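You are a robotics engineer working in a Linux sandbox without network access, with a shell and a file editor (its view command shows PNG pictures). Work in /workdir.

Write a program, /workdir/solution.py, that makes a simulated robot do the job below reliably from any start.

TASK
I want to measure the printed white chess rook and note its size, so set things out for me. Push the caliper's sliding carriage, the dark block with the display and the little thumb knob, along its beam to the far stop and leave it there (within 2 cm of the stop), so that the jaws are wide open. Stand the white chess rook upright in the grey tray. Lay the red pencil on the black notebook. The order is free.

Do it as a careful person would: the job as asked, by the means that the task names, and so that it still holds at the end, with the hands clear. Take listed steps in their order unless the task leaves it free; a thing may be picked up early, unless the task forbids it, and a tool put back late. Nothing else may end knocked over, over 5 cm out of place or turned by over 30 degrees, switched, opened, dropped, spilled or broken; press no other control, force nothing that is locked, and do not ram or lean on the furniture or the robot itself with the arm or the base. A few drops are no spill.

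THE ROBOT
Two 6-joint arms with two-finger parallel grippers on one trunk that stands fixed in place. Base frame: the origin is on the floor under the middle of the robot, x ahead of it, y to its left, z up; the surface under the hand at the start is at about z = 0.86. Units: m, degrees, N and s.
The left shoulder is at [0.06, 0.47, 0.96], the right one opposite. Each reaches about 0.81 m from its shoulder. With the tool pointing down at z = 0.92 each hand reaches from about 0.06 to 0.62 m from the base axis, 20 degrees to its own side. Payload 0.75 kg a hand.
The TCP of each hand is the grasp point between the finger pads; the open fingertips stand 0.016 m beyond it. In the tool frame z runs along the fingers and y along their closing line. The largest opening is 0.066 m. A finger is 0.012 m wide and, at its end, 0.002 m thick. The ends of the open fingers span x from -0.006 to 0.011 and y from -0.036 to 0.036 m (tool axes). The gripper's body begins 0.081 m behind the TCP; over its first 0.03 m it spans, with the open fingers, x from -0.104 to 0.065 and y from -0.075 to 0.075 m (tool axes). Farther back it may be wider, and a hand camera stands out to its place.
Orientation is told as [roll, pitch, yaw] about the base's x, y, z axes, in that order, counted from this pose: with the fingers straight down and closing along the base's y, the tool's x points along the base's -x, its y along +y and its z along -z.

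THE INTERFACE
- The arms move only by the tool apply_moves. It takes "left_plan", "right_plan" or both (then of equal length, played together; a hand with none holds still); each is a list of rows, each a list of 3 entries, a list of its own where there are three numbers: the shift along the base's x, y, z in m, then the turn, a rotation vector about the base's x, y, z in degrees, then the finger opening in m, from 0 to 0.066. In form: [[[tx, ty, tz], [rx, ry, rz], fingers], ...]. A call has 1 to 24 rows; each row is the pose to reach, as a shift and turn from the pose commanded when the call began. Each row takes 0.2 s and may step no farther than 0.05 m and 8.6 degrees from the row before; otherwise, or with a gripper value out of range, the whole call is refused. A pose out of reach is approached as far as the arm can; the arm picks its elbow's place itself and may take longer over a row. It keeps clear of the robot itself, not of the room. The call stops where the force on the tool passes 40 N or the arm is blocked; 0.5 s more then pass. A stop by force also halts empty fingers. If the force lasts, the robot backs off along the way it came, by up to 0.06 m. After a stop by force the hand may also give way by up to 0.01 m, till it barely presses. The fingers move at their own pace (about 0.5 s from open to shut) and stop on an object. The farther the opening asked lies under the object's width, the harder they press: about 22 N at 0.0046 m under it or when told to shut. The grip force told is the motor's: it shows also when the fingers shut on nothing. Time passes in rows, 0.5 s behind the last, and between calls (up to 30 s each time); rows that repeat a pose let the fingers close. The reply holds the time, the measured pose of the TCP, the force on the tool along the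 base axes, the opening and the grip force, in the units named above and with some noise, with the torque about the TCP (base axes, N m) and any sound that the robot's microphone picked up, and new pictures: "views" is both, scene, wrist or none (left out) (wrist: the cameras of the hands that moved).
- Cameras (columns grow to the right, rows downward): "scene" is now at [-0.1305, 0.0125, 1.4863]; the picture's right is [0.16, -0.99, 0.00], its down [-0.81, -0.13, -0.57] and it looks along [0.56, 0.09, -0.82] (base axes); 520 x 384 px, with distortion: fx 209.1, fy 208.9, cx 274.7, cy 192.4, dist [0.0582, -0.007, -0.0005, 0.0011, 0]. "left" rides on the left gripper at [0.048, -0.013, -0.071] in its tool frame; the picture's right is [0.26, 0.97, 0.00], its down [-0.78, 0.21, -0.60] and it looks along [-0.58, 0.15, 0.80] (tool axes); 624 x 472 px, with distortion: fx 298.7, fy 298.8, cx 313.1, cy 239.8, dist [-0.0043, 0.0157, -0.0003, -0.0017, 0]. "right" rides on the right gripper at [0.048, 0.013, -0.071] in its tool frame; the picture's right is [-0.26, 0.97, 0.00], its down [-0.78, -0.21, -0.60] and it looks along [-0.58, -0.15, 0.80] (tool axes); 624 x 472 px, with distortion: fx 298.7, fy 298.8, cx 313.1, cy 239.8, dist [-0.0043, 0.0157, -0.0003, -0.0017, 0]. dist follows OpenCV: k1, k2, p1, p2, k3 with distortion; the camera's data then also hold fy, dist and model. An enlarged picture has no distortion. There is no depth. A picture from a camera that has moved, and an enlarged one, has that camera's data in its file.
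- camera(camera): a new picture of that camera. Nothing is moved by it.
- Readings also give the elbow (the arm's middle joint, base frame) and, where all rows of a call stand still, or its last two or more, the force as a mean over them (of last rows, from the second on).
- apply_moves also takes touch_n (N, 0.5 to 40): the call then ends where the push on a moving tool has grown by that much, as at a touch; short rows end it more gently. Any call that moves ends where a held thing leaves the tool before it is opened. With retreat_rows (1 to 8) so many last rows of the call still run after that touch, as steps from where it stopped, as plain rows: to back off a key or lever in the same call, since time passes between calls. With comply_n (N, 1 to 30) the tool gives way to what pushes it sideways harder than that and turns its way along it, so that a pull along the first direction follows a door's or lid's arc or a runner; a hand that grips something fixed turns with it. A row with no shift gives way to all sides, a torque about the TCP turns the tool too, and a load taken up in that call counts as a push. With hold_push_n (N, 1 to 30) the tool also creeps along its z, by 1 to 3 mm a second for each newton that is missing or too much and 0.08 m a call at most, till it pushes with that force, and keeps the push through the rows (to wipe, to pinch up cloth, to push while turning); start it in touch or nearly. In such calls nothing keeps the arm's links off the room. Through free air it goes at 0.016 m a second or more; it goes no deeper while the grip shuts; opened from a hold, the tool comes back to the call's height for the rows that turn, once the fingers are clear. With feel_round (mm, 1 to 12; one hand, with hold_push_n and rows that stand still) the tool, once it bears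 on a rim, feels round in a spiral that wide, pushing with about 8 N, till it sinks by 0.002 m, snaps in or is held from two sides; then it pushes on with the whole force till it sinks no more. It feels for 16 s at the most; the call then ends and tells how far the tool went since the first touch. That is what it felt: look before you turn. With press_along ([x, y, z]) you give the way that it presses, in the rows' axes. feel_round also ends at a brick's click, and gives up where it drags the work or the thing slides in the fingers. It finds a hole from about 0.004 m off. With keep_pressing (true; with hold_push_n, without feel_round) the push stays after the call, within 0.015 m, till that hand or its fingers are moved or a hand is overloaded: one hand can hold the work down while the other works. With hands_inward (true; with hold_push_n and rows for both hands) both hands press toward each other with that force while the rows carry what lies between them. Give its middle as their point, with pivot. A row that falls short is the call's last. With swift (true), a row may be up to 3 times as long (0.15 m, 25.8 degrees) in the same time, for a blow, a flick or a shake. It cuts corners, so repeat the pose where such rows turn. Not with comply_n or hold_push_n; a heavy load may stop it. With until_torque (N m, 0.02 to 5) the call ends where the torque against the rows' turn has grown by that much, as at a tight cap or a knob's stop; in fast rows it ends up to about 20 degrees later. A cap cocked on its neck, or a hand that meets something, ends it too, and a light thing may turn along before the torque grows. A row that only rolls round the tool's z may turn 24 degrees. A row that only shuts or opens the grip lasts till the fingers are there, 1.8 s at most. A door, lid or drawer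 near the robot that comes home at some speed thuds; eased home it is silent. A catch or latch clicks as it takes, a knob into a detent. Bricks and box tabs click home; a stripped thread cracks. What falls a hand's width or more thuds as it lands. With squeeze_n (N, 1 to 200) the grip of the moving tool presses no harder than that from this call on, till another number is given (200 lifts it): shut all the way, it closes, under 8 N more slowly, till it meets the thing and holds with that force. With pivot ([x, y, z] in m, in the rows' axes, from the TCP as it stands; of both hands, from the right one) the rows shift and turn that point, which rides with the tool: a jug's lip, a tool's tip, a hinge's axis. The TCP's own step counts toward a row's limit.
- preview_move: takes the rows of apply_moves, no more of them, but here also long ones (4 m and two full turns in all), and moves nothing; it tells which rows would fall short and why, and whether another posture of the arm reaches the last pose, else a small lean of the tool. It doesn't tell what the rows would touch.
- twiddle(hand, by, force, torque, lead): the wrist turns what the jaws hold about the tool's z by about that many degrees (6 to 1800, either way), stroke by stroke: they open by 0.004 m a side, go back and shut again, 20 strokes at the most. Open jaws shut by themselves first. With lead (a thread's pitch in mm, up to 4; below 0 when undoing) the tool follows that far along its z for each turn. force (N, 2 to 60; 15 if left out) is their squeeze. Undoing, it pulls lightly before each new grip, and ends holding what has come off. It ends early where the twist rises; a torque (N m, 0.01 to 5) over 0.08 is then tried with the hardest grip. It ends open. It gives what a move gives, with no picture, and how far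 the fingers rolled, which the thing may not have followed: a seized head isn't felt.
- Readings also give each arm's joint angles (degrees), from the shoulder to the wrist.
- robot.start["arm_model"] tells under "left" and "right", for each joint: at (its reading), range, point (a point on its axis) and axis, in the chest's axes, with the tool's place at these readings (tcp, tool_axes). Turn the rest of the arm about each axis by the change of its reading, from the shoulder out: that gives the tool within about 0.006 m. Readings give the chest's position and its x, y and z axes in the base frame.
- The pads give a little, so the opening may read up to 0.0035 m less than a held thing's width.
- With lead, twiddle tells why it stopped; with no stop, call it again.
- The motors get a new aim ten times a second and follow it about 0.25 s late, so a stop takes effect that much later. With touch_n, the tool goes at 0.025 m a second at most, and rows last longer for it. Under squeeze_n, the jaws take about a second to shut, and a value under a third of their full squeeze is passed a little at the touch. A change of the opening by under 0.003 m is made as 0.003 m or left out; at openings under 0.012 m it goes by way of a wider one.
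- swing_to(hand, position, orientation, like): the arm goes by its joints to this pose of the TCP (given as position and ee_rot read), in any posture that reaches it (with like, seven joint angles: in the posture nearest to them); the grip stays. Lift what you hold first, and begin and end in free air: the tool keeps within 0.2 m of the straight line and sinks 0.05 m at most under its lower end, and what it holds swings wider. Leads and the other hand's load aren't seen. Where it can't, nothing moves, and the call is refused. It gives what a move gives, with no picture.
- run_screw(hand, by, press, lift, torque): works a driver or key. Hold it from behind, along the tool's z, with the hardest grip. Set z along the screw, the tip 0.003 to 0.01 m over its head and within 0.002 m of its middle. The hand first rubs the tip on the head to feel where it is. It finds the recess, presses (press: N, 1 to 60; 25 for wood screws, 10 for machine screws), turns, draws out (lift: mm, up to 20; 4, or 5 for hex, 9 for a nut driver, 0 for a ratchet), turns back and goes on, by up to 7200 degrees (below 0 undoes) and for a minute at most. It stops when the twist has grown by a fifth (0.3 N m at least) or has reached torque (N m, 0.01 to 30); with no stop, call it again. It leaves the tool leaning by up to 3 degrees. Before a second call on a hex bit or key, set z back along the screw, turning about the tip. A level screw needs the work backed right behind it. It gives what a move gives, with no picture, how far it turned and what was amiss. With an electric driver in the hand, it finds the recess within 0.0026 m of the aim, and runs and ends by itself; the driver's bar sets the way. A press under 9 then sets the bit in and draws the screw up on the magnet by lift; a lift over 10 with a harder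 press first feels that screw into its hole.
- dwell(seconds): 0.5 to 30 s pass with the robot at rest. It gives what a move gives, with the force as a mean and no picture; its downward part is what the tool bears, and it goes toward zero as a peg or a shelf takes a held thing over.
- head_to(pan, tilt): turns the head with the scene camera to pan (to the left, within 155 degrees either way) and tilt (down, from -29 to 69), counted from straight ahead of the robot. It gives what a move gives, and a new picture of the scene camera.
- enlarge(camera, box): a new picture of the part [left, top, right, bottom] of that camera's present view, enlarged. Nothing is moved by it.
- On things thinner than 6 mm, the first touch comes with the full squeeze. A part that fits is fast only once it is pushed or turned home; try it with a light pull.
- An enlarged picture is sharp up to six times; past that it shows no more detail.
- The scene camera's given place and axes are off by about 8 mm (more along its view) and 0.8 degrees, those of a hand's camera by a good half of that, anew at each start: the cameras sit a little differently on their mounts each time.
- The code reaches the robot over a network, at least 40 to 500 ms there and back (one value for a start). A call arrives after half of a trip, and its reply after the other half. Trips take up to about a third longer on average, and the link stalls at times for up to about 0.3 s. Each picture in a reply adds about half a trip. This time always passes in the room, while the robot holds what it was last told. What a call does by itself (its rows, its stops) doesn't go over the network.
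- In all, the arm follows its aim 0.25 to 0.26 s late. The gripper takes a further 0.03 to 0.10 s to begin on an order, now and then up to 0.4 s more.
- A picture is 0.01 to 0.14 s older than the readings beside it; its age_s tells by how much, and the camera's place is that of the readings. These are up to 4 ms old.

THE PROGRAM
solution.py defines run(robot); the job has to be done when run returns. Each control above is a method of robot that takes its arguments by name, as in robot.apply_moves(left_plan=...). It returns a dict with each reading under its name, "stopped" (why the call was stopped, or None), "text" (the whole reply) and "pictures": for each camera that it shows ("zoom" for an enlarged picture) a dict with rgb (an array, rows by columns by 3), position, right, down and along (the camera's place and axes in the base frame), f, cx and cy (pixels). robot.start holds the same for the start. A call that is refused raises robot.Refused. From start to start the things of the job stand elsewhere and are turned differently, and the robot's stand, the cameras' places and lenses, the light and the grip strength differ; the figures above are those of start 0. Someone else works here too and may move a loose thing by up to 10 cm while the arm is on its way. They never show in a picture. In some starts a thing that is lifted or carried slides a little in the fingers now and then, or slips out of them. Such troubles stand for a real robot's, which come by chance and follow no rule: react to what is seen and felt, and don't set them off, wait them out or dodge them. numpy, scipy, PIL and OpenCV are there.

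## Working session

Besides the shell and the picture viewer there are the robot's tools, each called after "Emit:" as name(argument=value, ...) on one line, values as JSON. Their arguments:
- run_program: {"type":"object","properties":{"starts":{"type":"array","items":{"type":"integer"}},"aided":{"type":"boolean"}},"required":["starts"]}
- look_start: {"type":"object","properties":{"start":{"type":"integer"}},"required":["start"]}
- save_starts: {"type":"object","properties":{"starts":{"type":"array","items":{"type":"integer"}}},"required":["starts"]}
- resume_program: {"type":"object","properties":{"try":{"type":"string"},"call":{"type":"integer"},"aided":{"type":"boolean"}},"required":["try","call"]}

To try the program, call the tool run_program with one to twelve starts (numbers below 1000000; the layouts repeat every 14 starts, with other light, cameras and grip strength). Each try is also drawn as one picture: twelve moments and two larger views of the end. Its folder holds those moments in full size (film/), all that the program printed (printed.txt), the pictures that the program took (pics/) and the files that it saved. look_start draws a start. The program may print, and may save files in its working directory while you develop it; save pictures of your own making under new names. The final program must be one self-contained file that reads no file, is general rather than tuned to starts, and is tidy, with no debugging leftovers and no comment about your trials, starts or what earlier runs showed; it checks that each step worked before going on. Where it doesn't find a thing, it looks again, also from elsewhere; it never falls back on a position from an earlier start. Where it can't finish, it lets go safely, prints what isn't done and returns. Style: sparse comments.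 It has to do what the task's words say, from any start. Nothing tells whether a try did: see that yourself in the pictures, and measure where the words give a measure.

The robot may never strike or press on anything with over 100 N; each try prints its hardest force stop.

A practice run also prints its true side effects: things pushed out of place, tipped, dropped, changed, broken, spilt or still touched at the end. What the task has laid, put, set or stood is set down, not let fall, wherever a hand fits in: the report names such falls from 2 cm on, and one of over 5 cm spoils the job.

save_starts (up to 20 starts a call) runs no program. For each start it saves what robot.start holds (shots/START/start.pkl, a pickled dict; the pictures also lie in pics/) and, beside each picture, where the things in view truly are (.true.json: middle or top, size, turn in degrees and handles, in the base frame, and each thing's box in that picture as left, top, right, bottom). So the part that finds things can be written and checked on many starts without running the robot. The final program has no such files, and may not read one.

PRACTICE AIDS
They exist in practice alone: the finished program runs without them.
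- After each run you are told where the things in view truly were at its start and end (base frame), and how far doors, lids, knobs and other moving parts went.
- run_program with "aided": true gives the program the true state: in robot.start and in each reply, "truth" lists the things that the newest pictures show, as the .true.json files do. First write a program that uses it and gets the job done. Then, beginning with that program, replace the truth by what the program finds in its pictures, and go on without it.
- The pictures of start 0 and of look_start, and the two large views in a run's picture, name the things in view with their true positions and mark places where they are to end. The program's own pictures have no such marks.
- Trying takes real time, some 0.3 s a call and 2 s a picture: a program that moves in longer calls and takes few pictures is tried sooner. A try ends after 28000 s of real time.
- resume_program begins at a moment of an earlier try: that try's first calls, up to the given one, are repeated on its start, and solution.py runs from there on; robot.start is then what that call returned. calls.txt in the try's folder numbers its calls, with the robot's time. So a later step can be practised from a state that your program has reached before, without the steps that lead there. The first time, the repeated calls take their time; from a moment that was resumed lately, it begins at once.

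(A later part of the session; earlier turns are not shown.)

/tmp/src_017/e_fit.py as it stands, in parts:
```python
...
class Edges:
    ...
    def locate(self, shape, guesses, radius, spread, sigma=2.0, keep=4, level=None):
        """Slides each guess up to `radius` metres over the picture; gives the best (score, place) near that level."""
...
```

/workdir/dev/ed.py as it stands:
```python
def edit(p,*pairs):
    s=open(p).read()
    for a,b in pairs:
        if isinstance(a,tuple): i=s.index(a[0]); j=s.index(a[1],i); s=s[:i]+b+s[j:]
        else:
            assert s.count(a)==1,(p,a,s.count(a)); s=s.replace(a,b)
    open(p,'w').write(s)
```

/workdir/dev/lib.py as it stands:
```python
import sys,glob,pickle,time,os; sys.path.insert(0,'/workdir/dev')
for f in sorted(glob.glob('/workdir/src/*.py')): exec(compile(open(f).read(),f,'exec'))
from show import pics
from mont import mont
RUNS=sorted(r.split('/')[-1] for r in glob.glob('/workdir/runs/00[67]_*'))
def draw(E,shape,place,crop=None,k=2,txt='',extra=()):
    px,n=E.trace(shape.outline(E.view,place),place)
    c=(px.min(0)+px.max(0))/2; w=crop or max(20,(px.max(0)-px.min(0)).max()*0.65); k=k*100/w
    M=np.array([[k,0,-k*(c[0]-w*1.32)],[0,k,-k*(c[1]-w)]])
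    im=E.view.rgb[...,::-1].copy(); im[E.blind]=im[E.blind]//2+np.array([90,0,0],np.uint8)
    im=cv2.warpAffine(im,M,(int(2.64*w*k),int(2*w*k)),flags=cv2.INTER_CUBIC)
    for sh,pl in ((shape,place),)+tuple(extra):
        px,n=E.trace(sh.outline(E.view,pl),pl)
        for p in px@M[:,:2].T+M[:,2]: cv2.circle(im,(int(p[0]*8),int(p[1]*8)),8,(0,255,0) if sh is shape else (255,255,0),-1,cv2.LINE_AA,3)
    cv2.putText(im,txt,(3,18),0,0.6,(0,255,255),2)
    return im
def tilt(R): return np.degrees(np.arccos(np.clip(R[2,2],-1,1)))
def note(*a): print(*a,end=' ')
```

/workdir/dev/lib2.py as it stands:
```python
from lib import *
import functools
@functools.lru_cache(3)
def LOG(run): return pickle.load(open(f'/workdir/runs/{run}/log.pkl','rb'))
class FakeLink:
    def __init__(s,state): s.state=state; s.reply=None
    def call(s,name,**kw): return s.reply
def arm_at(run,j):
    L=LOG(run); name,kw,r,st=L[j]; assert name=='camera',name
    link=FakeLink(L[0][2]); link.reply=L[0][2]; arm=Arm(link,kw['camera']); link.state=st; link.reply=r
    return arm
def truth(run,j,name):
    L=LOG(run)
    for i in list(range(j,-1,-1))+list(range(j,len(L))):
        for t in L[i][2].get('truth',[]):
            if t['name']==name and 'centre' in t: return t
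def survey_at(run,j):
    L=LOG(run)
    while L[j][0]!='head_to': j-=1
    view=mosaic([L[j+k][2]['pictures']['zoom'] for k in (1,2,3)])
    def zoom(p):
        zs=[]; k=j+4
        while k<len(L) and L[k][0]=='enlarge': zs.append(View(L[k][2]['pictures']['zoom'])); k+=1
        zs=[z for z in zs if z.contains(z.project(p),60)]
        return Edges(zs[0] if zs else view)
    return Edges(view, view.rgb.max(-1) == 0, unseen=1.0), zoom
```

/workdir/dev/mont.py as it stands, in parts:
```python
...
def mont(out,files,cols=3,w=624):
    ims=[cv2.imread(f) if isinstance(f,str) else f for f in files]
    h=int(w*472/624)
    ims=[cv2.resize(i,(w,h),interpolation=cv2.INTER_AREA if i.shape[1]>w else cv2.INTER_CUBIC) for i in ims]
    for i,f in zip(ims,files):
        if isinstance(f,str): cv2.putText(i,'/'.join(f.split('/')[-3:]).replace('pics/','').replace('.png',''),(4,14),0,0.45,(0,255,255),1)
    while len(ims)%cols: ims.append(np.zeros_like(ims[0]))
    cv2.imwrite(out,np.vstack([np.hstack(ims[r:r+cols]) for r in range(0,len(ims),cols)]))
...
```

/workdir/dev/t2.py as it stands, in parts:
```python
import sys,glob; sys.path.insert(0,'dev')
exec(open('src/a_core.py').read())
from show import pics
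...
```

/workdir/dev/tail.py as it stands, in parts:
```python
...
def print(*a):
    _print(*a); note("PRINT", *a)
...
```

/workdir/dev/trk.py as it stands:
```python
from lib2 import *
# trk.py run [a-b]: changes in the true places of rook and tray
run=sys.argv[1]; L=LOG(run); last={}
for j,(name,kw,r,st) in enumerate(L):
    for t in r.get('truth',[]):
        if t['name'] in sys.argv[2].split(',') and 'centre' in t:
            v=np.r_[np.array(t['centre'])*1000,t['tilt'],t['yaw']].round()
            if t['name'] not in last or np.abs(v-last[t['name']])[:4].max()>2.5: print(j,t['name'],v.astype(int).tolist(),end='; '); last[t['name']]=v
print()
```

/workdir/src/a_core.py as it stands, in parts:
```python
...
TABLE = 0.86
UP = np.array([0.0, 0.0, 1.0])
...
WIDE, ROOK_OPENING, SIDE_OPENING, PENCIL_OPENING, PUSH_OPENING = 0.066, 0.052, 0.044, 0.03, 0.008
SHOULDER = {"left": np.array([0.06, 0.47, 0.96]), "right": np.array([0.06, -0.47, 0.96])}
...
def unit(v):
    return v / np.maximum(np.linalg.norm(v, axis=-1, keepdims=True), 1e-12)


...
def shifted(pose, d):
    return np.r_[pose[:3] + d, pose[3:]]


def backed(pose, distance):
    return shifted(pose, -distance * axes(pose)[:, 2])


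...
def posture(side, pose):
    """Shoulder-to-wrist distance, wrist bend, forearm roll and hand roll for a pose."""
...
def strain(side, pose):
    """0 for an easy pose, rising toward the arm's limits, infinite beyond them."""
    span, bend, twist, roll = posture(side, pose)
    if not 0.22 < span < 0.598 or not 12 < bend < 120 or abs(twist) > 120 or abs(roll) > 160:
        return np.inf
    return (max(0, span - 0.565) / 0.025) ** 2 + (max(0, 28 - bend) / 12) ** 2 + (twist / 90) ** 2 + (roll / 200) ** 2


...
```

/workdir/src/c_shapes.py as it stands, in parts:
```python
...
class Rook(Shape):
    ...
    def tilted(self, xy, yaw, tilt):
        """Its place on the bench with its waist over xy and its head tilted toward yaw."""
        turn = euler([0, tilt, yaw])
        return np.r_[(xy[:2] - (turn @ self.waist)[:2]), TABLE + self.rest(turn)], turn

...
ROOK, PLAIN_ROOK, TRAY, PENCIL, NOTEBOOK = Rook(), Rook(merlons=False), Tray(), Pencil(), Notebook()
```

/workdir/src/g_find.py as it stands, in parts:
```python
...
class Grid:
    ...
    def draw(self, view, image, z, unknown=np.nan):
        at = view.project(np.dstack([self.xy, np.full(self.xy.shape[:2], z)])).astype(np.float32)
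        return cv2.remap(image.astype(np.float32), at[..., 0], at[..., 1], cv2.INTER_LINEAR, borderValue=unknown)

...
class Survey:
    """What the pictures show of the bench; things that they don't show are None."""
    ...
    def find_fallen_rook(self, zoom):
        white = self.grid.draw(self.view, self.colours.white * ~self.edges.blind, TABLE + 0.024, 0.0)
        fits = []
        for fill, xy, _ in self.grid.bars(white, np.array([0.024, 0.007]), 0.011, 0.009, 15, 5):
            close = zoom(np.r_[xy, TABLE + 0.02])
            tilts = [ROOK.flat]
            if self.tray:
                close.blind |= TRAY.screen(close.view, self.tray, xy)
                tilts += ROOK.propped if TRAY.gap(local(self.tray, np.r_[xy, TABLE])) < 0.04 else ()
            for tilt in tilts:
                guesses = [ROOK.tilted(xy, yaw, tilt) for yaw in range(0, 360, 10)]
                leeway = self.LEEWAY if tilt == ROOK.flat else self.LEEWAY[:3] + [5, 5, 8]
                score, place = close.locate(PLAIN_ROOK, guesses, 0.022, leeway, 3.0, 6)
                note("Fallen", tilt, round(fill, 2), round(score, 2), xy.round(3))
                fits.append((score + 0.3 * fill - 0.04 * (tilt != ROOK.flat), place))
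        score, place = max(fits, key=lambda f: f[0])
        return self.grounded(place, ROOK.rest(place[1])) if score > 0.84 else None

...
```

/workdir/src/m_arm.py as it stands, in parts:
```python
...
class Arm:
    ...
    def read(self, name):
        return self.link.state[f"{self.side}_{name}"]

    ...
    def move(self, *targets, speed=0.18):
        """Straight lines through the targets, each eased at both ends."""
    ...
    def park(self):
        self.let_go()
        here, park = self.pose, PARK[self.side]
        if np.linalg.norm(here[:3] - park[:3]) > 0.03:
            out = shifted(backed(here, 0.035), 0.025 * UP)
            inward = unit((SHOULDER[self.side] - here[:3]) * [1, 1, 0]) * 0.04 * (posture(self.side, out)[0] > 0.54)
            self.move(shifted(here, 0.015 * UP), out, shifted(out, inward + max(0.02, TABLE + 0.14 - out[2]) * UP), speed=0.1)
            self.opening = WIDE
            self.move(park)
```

```bash
cd /workdir; python3 dev/trk.py 018_start57 'chess rook'; python3 dev/trk.py 018_start61 'chess rook'; grep -n PRINT runs/018_start61/notes.txt | head -5 | cut -c1-150; python3 - <<'EOF'
import pickle,numpy as np
L=pickle.load(open('runs/018_start61/log.pkl','rb')); k=0
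for j,(n,kw,r,st) in enumerate(L):
    if 'right_plan' in kw:
        print(j,len(kw['right_plan']),np.round(kw['right_plan'][-1][0],2),np.round(kw['right_plan'][-1][1]),r['right_position'],r['right_ee_rot'],r['right_joint angles'],r['right_ft_force'],(r['stopped'] or '')[:18]); k+=bool(r['stopped'])
        if k>3: break
EOF
```

```text
0 chess rook [545, -23, 884, 0, 47]; 26 chess rook [543, -20, 911, 3, 47]; 27 chess rook [549, -24, 944, 0, 47]; 28 chess rook [480, 99, 975, 11, 124]; 29 chess rook [418, 93, 884, 179, 65]; 
0 chess rook [407, -31, 884, 0, -48]; 23 chess rook [407, -31, 918, 2, -47]; 24 chess rook [407, -31, 941, 1, -47]; 25 chess rook [544, 100, 963, 2, -50]; 26 chess rook [552, 239, 881, 78, -70]; 
13:[26] PRINT practice slip 0.0262 [  0.544   0.095   0.988  -1.2   -36.3   -37.3  ]
14:[29] PRINT Looking again: the rook has left the fingers.
52:[69] PRINT While withdrawing, the right arm was stopped: stopped in row 5 (right hand): the force on the tool passed its limit at 40 N (the reading
53:[70] PRINT While withdrawing, the right arm was stopped: stopped in row 2 (right hand): the force on the tool passed its limit at 40 N (the reading
54:[71] PRINT While withdrawing, the right arm was stopped: stopped in row 2 (right hand): the force on the tool passed its limit at 40 N (the reading
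5 8 [-0.02 -0.03  0.08] [-0. -0.  0.] [0.2624, -0.1072, 1.1306] [-1.4, 0.8, 0.0] [60.8, 15.5, 0.0, 55.7, 0.0, 110.5, 60.8] [10.5, 19.6, 12.2] 
6 19 [-0.06 -0.49  0.02] [ 1. -1. -0.] [0.1957, -0.6032, 1.1642] [2.1, -0.5, 0.0] [-46.3, -27.3, 0.0, 95.8, 1.9, 112.8, -45.6] [-4.2, 6.4, -8.8] 
57 16 [0.08 0.42 0.  ] [-2.  0. 15.] [0.2753, -0.1829, 1.1623] [-0.7, 0.1, 15.1] [53.4, 4.1, 0.0, 65.1, -0.5, 111.4, 38.1] [-8.0, -12.7, -13.8] 
68 8 [-0.02 -0.03  0.08] [-0.  0. -0.] [0.2803, -0.1755, 1.2165] [0.9, -1.8, 15.0] [53.4, 11.1, 0.0, 43.6, -0.5, 123.3, 38.1] [-2.5, -2.1, -6.3] stopped in row 5 (
69 8 [-0.02 -0.03  0.08] [ 0. -0. -0.] [0.2837, -0.1709, 1.2245] [2.3, -3.7, 14.9] [53.4, 12.0, 0.0, 40.5, -0.5, 123.2, 38.1] [5.6, 9.5, 12.2] stopped in row 2 (
70 8 [-0.03 -0.03  0.08] [0. 0. 0.] [0.2885, -0.1644, 1.2284] [3.5, -5.1, 14.8] [53.5, 13.3, 0.0, 37.6, -0.6, 122.9, 38.1] [10.9, 16.1, 19.0] stopped in row 2 (
84 8 [-0.03 -0.03  0.08] [ 0. -0. -0.] [0.2917, -0.1608, 1.2421] [5.8, -7.9, 14.5] [53.4, 14.1, 0.0, 33.4, -0.5, 122.7, 38.1] [7.2, 10.6, 13.4] stopped in row 2 (
```

View /workdir/runs/018_start61/film.png

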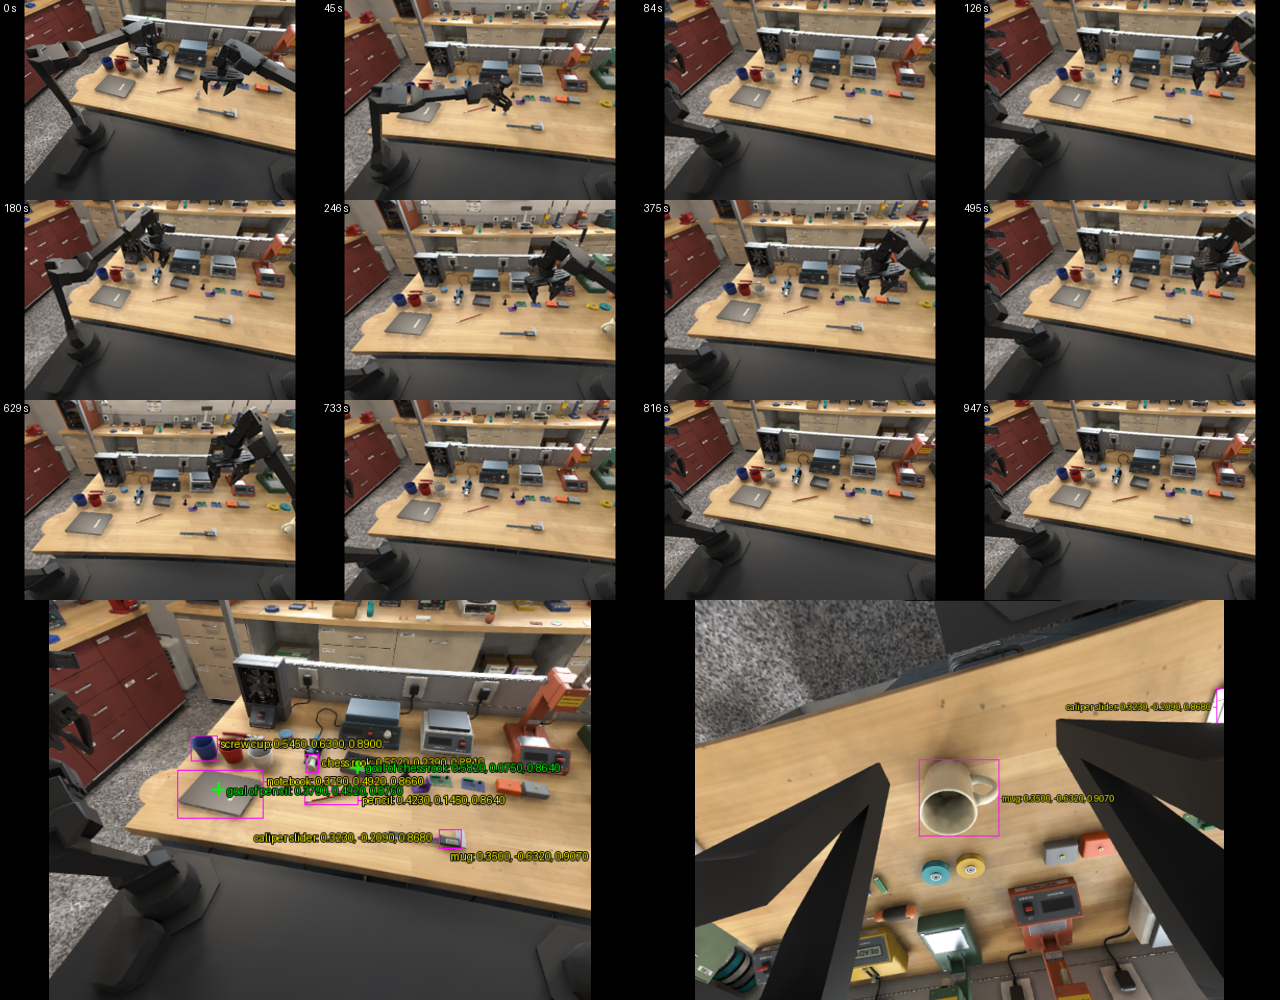

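```bash
cd /workdir && python3 - <<'EOF'
exec(open('dev/ed.py').read())
edit('src/m_arm.py',(('''        if np.linalg.norm(here[:3] - park[:3]) > 0.03:''','''            self.opening = WIDE'''),'''        if here[2] < TABLE + 0.15:
            out = shifted(backed(here, 0.035), 0.025 * UP)
            inward = unit((SHOULDER[self.side] - here[:3]) * [1, 1, 0]) * 0.04 * (posture(self.side, out)[0] > 0.54)
            self.move(shifted(here, 0.015 * UP), out, shifted(out, inward + max(0.02, TABLE + 0.14 - out[2]) * UP), speed=0.1)
        if np.linalg.norm(here[:3] - park[:3]) > 0.03:
'''))
edit('src/a_core.py',("not 12 < bend < 120","not 12 < bend < 116"),
("    return (max(0, span - 0.565) / 0.025) ** 2 + (max(0, 28 - bend) / 12) ** 2 + (twist / 90) ** 2 + (roll / 200) ** 2",
 "    return ((max(0, span - 0.565) / 0.025) ** 2 + (max(0, 28 - bend, bend - 104) / 12) ** 2\n            + (twist / 90) ** 2 + (roll / 200) ** 2)"))
edit('src/g_find.py',(("            tilts = [ROOK.flat]\n","            if self.tray:"),"            tilts = [ROOK.flat, 180]\n"),
("for yaw in range(0, 360, 10)]\n                leeway = self.LEEWAY if tilt == ROOK.flat else self.LEEWAY[:3] + [5, 5, 8]\n                score, place = close.locate(PLAIN_ROOK, guesses, 0.022, leeway, 3.0, 6)",
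 "for yaw in (range(0, 360, 10) if tilt < 180 else [180])]\n                leeway = self.LEEWAY[:3] + [5, 5, 8] if tilt in ROOK.propped else self.LEEWAY\n                score, place = close.locate(PLAIN_ROOK, guesses, 0.025, leeway, 3.0, 6)"))
EOF
dev/build.sh dev; grep -E 'Fallen|Rook' runs/018_start57/notes.txt | sed -n '5,14p' | tr '\n' ';' | sed 's/  */ /g'; echo; python3 dev/t29.py 018_start57:45 | sed 's/Fallen/\nF/g' | cut -c1-200; python3 - <<'EOF'
import sys,glob,pickle,numpy as np
mx=[]
for f in glob.glob('/workdir/runs/01[4-6]*/log.pkl'):
    L=pickle.load(open(f,'rb'))
    mx.append(max((r[s+'_joint angles'][5],f[14:-8],j) for j,(n,kw,r,st) in enumerate(L) if 'left_position' in r for s in('left','right')))
print(sorted(mx)[::-1][:8])
EOF
```

```text
1439 solution.py
[39] Rook 0.44 0.42;[40] Rook 0.33 0.28;[41] Rook 0.32 0.25;[42] Rook 0.32 0.26;[43] Fallen 95.3 0.95 0.46 [ 0.319 -0.241];[44] Fallen 95.3 0.74 0.49 [0.436 0.095];[44] Fallen 64 0.74 0.47 [0.436 0.095];[44] Fallen 127 0.74 0.58 [0.436 0.095];[45] Fallen 95.3 0.72 0.34 [0.577 0.485];[46] Fallen 95.3 0.71 0.55 [0.661 0.488];
N 0.43 0.78 T 0.76 0.82 Caliper [(0.79, 0.75), (0.54, 0.26), (0.51, 0.65)] Pencil 0.86 Rook 0.44 0.42 Rook 0.33 0.28 Rook 0.32 0.26 Rook 0.32 0.26 
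F 95.3 0.95 0.45 [ 0.319 -0.241] 
F 180 0.95 0.18 [ 0.319 -0.241] 
F 95.3 0.74 0.49 [0.436 0.095] 
F 180 0.74 0.62 [0.436 0.095] 
F 64 0.74 0.47 [0.436 0.095] 
F 127 0.74 0.58 [0.436 0.095] 
F 95.3 0.72 0.37 [0.577 0.485] 
F 180 0.72 0.3 [0.577 0.485] 
F 95.3 0.71 0.54 [0.661 0.488] 
F 180 0.71 0.19 [0.661 0.488] 
F 95.3 0.56 0.17 [0.361 0.413] 
F 180 0.56 0.1 [0.361 0.413] 
018_start57 45 not found
[(125.9, '016_start52', 38), (125.8, '016_start49', 101), (125.8, '016_start48', 84), (125.4, '014_start42', 3), (121.4, '014_start16', 3), (121.0, '015_start47', 5), (120.6, '014_start30', 3), (119.2, '015_start44', 5)]
```

```bash
cd /workdir && cat > dev/t30.py <<'EOF'
from lib2 import *
ims=[]
for run,j,xy,tl in (('018_start57',45,(.436,.095),180),('018_start57',120,(.436,.095),180),('018_start57',200,(.436,.095),180),('018_start61',45,(.56,.25),78)):
    e,zoom=survey_at(run,j); xy=np.array(xy); close=zoom(np.r_[xy,TABLE+.02]); close.unseen=.4
    s,p=close.locate(PLAIN_ROOK,[ROOK.tilted(xy,y,tl) for y in (range(0,360,10) if tl<180 else [180])],.025,Survey.LEEWAY,3.0,6)
    ims.append(draw(close,PLAIN_ROOK,p,k=1.5,txt=f'{s:.2f} {tilt(p[1]):.0f}'))
mont('v/a.png',ims,4,380)
EOF
python3 dev/t30.py
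```

```text
(no output)
```

View /workdir/v/a.png

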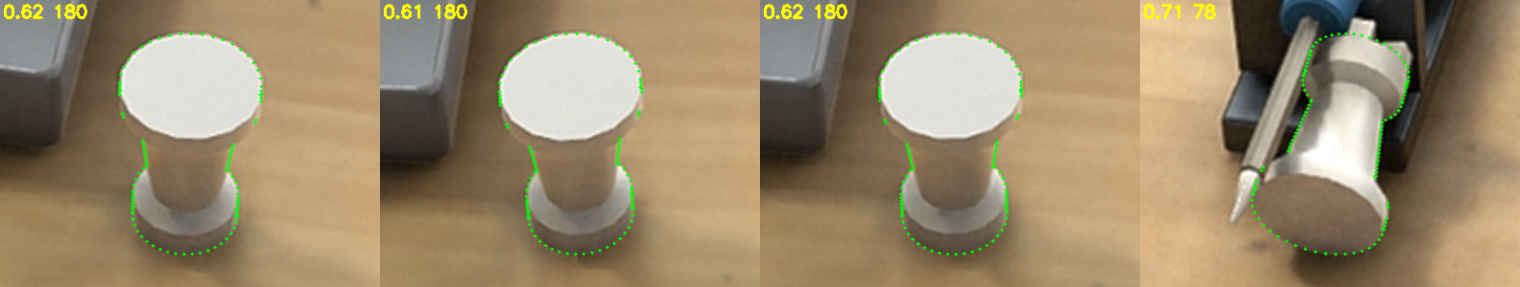

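```bash
cd /workdir && ls && wc -l src/*.py
```

```text
dev
layouts.txt
pics
runs
shots
solution.py
src
start0
v
  169 src/a_core.py
  198 src/c_shapes.py
  122 src/e_fit.py
  282 src/g_find.py
  175 src/m_arm.py
  162 src/n_plan.py
  310 src/p_job.py
 1418 total
```

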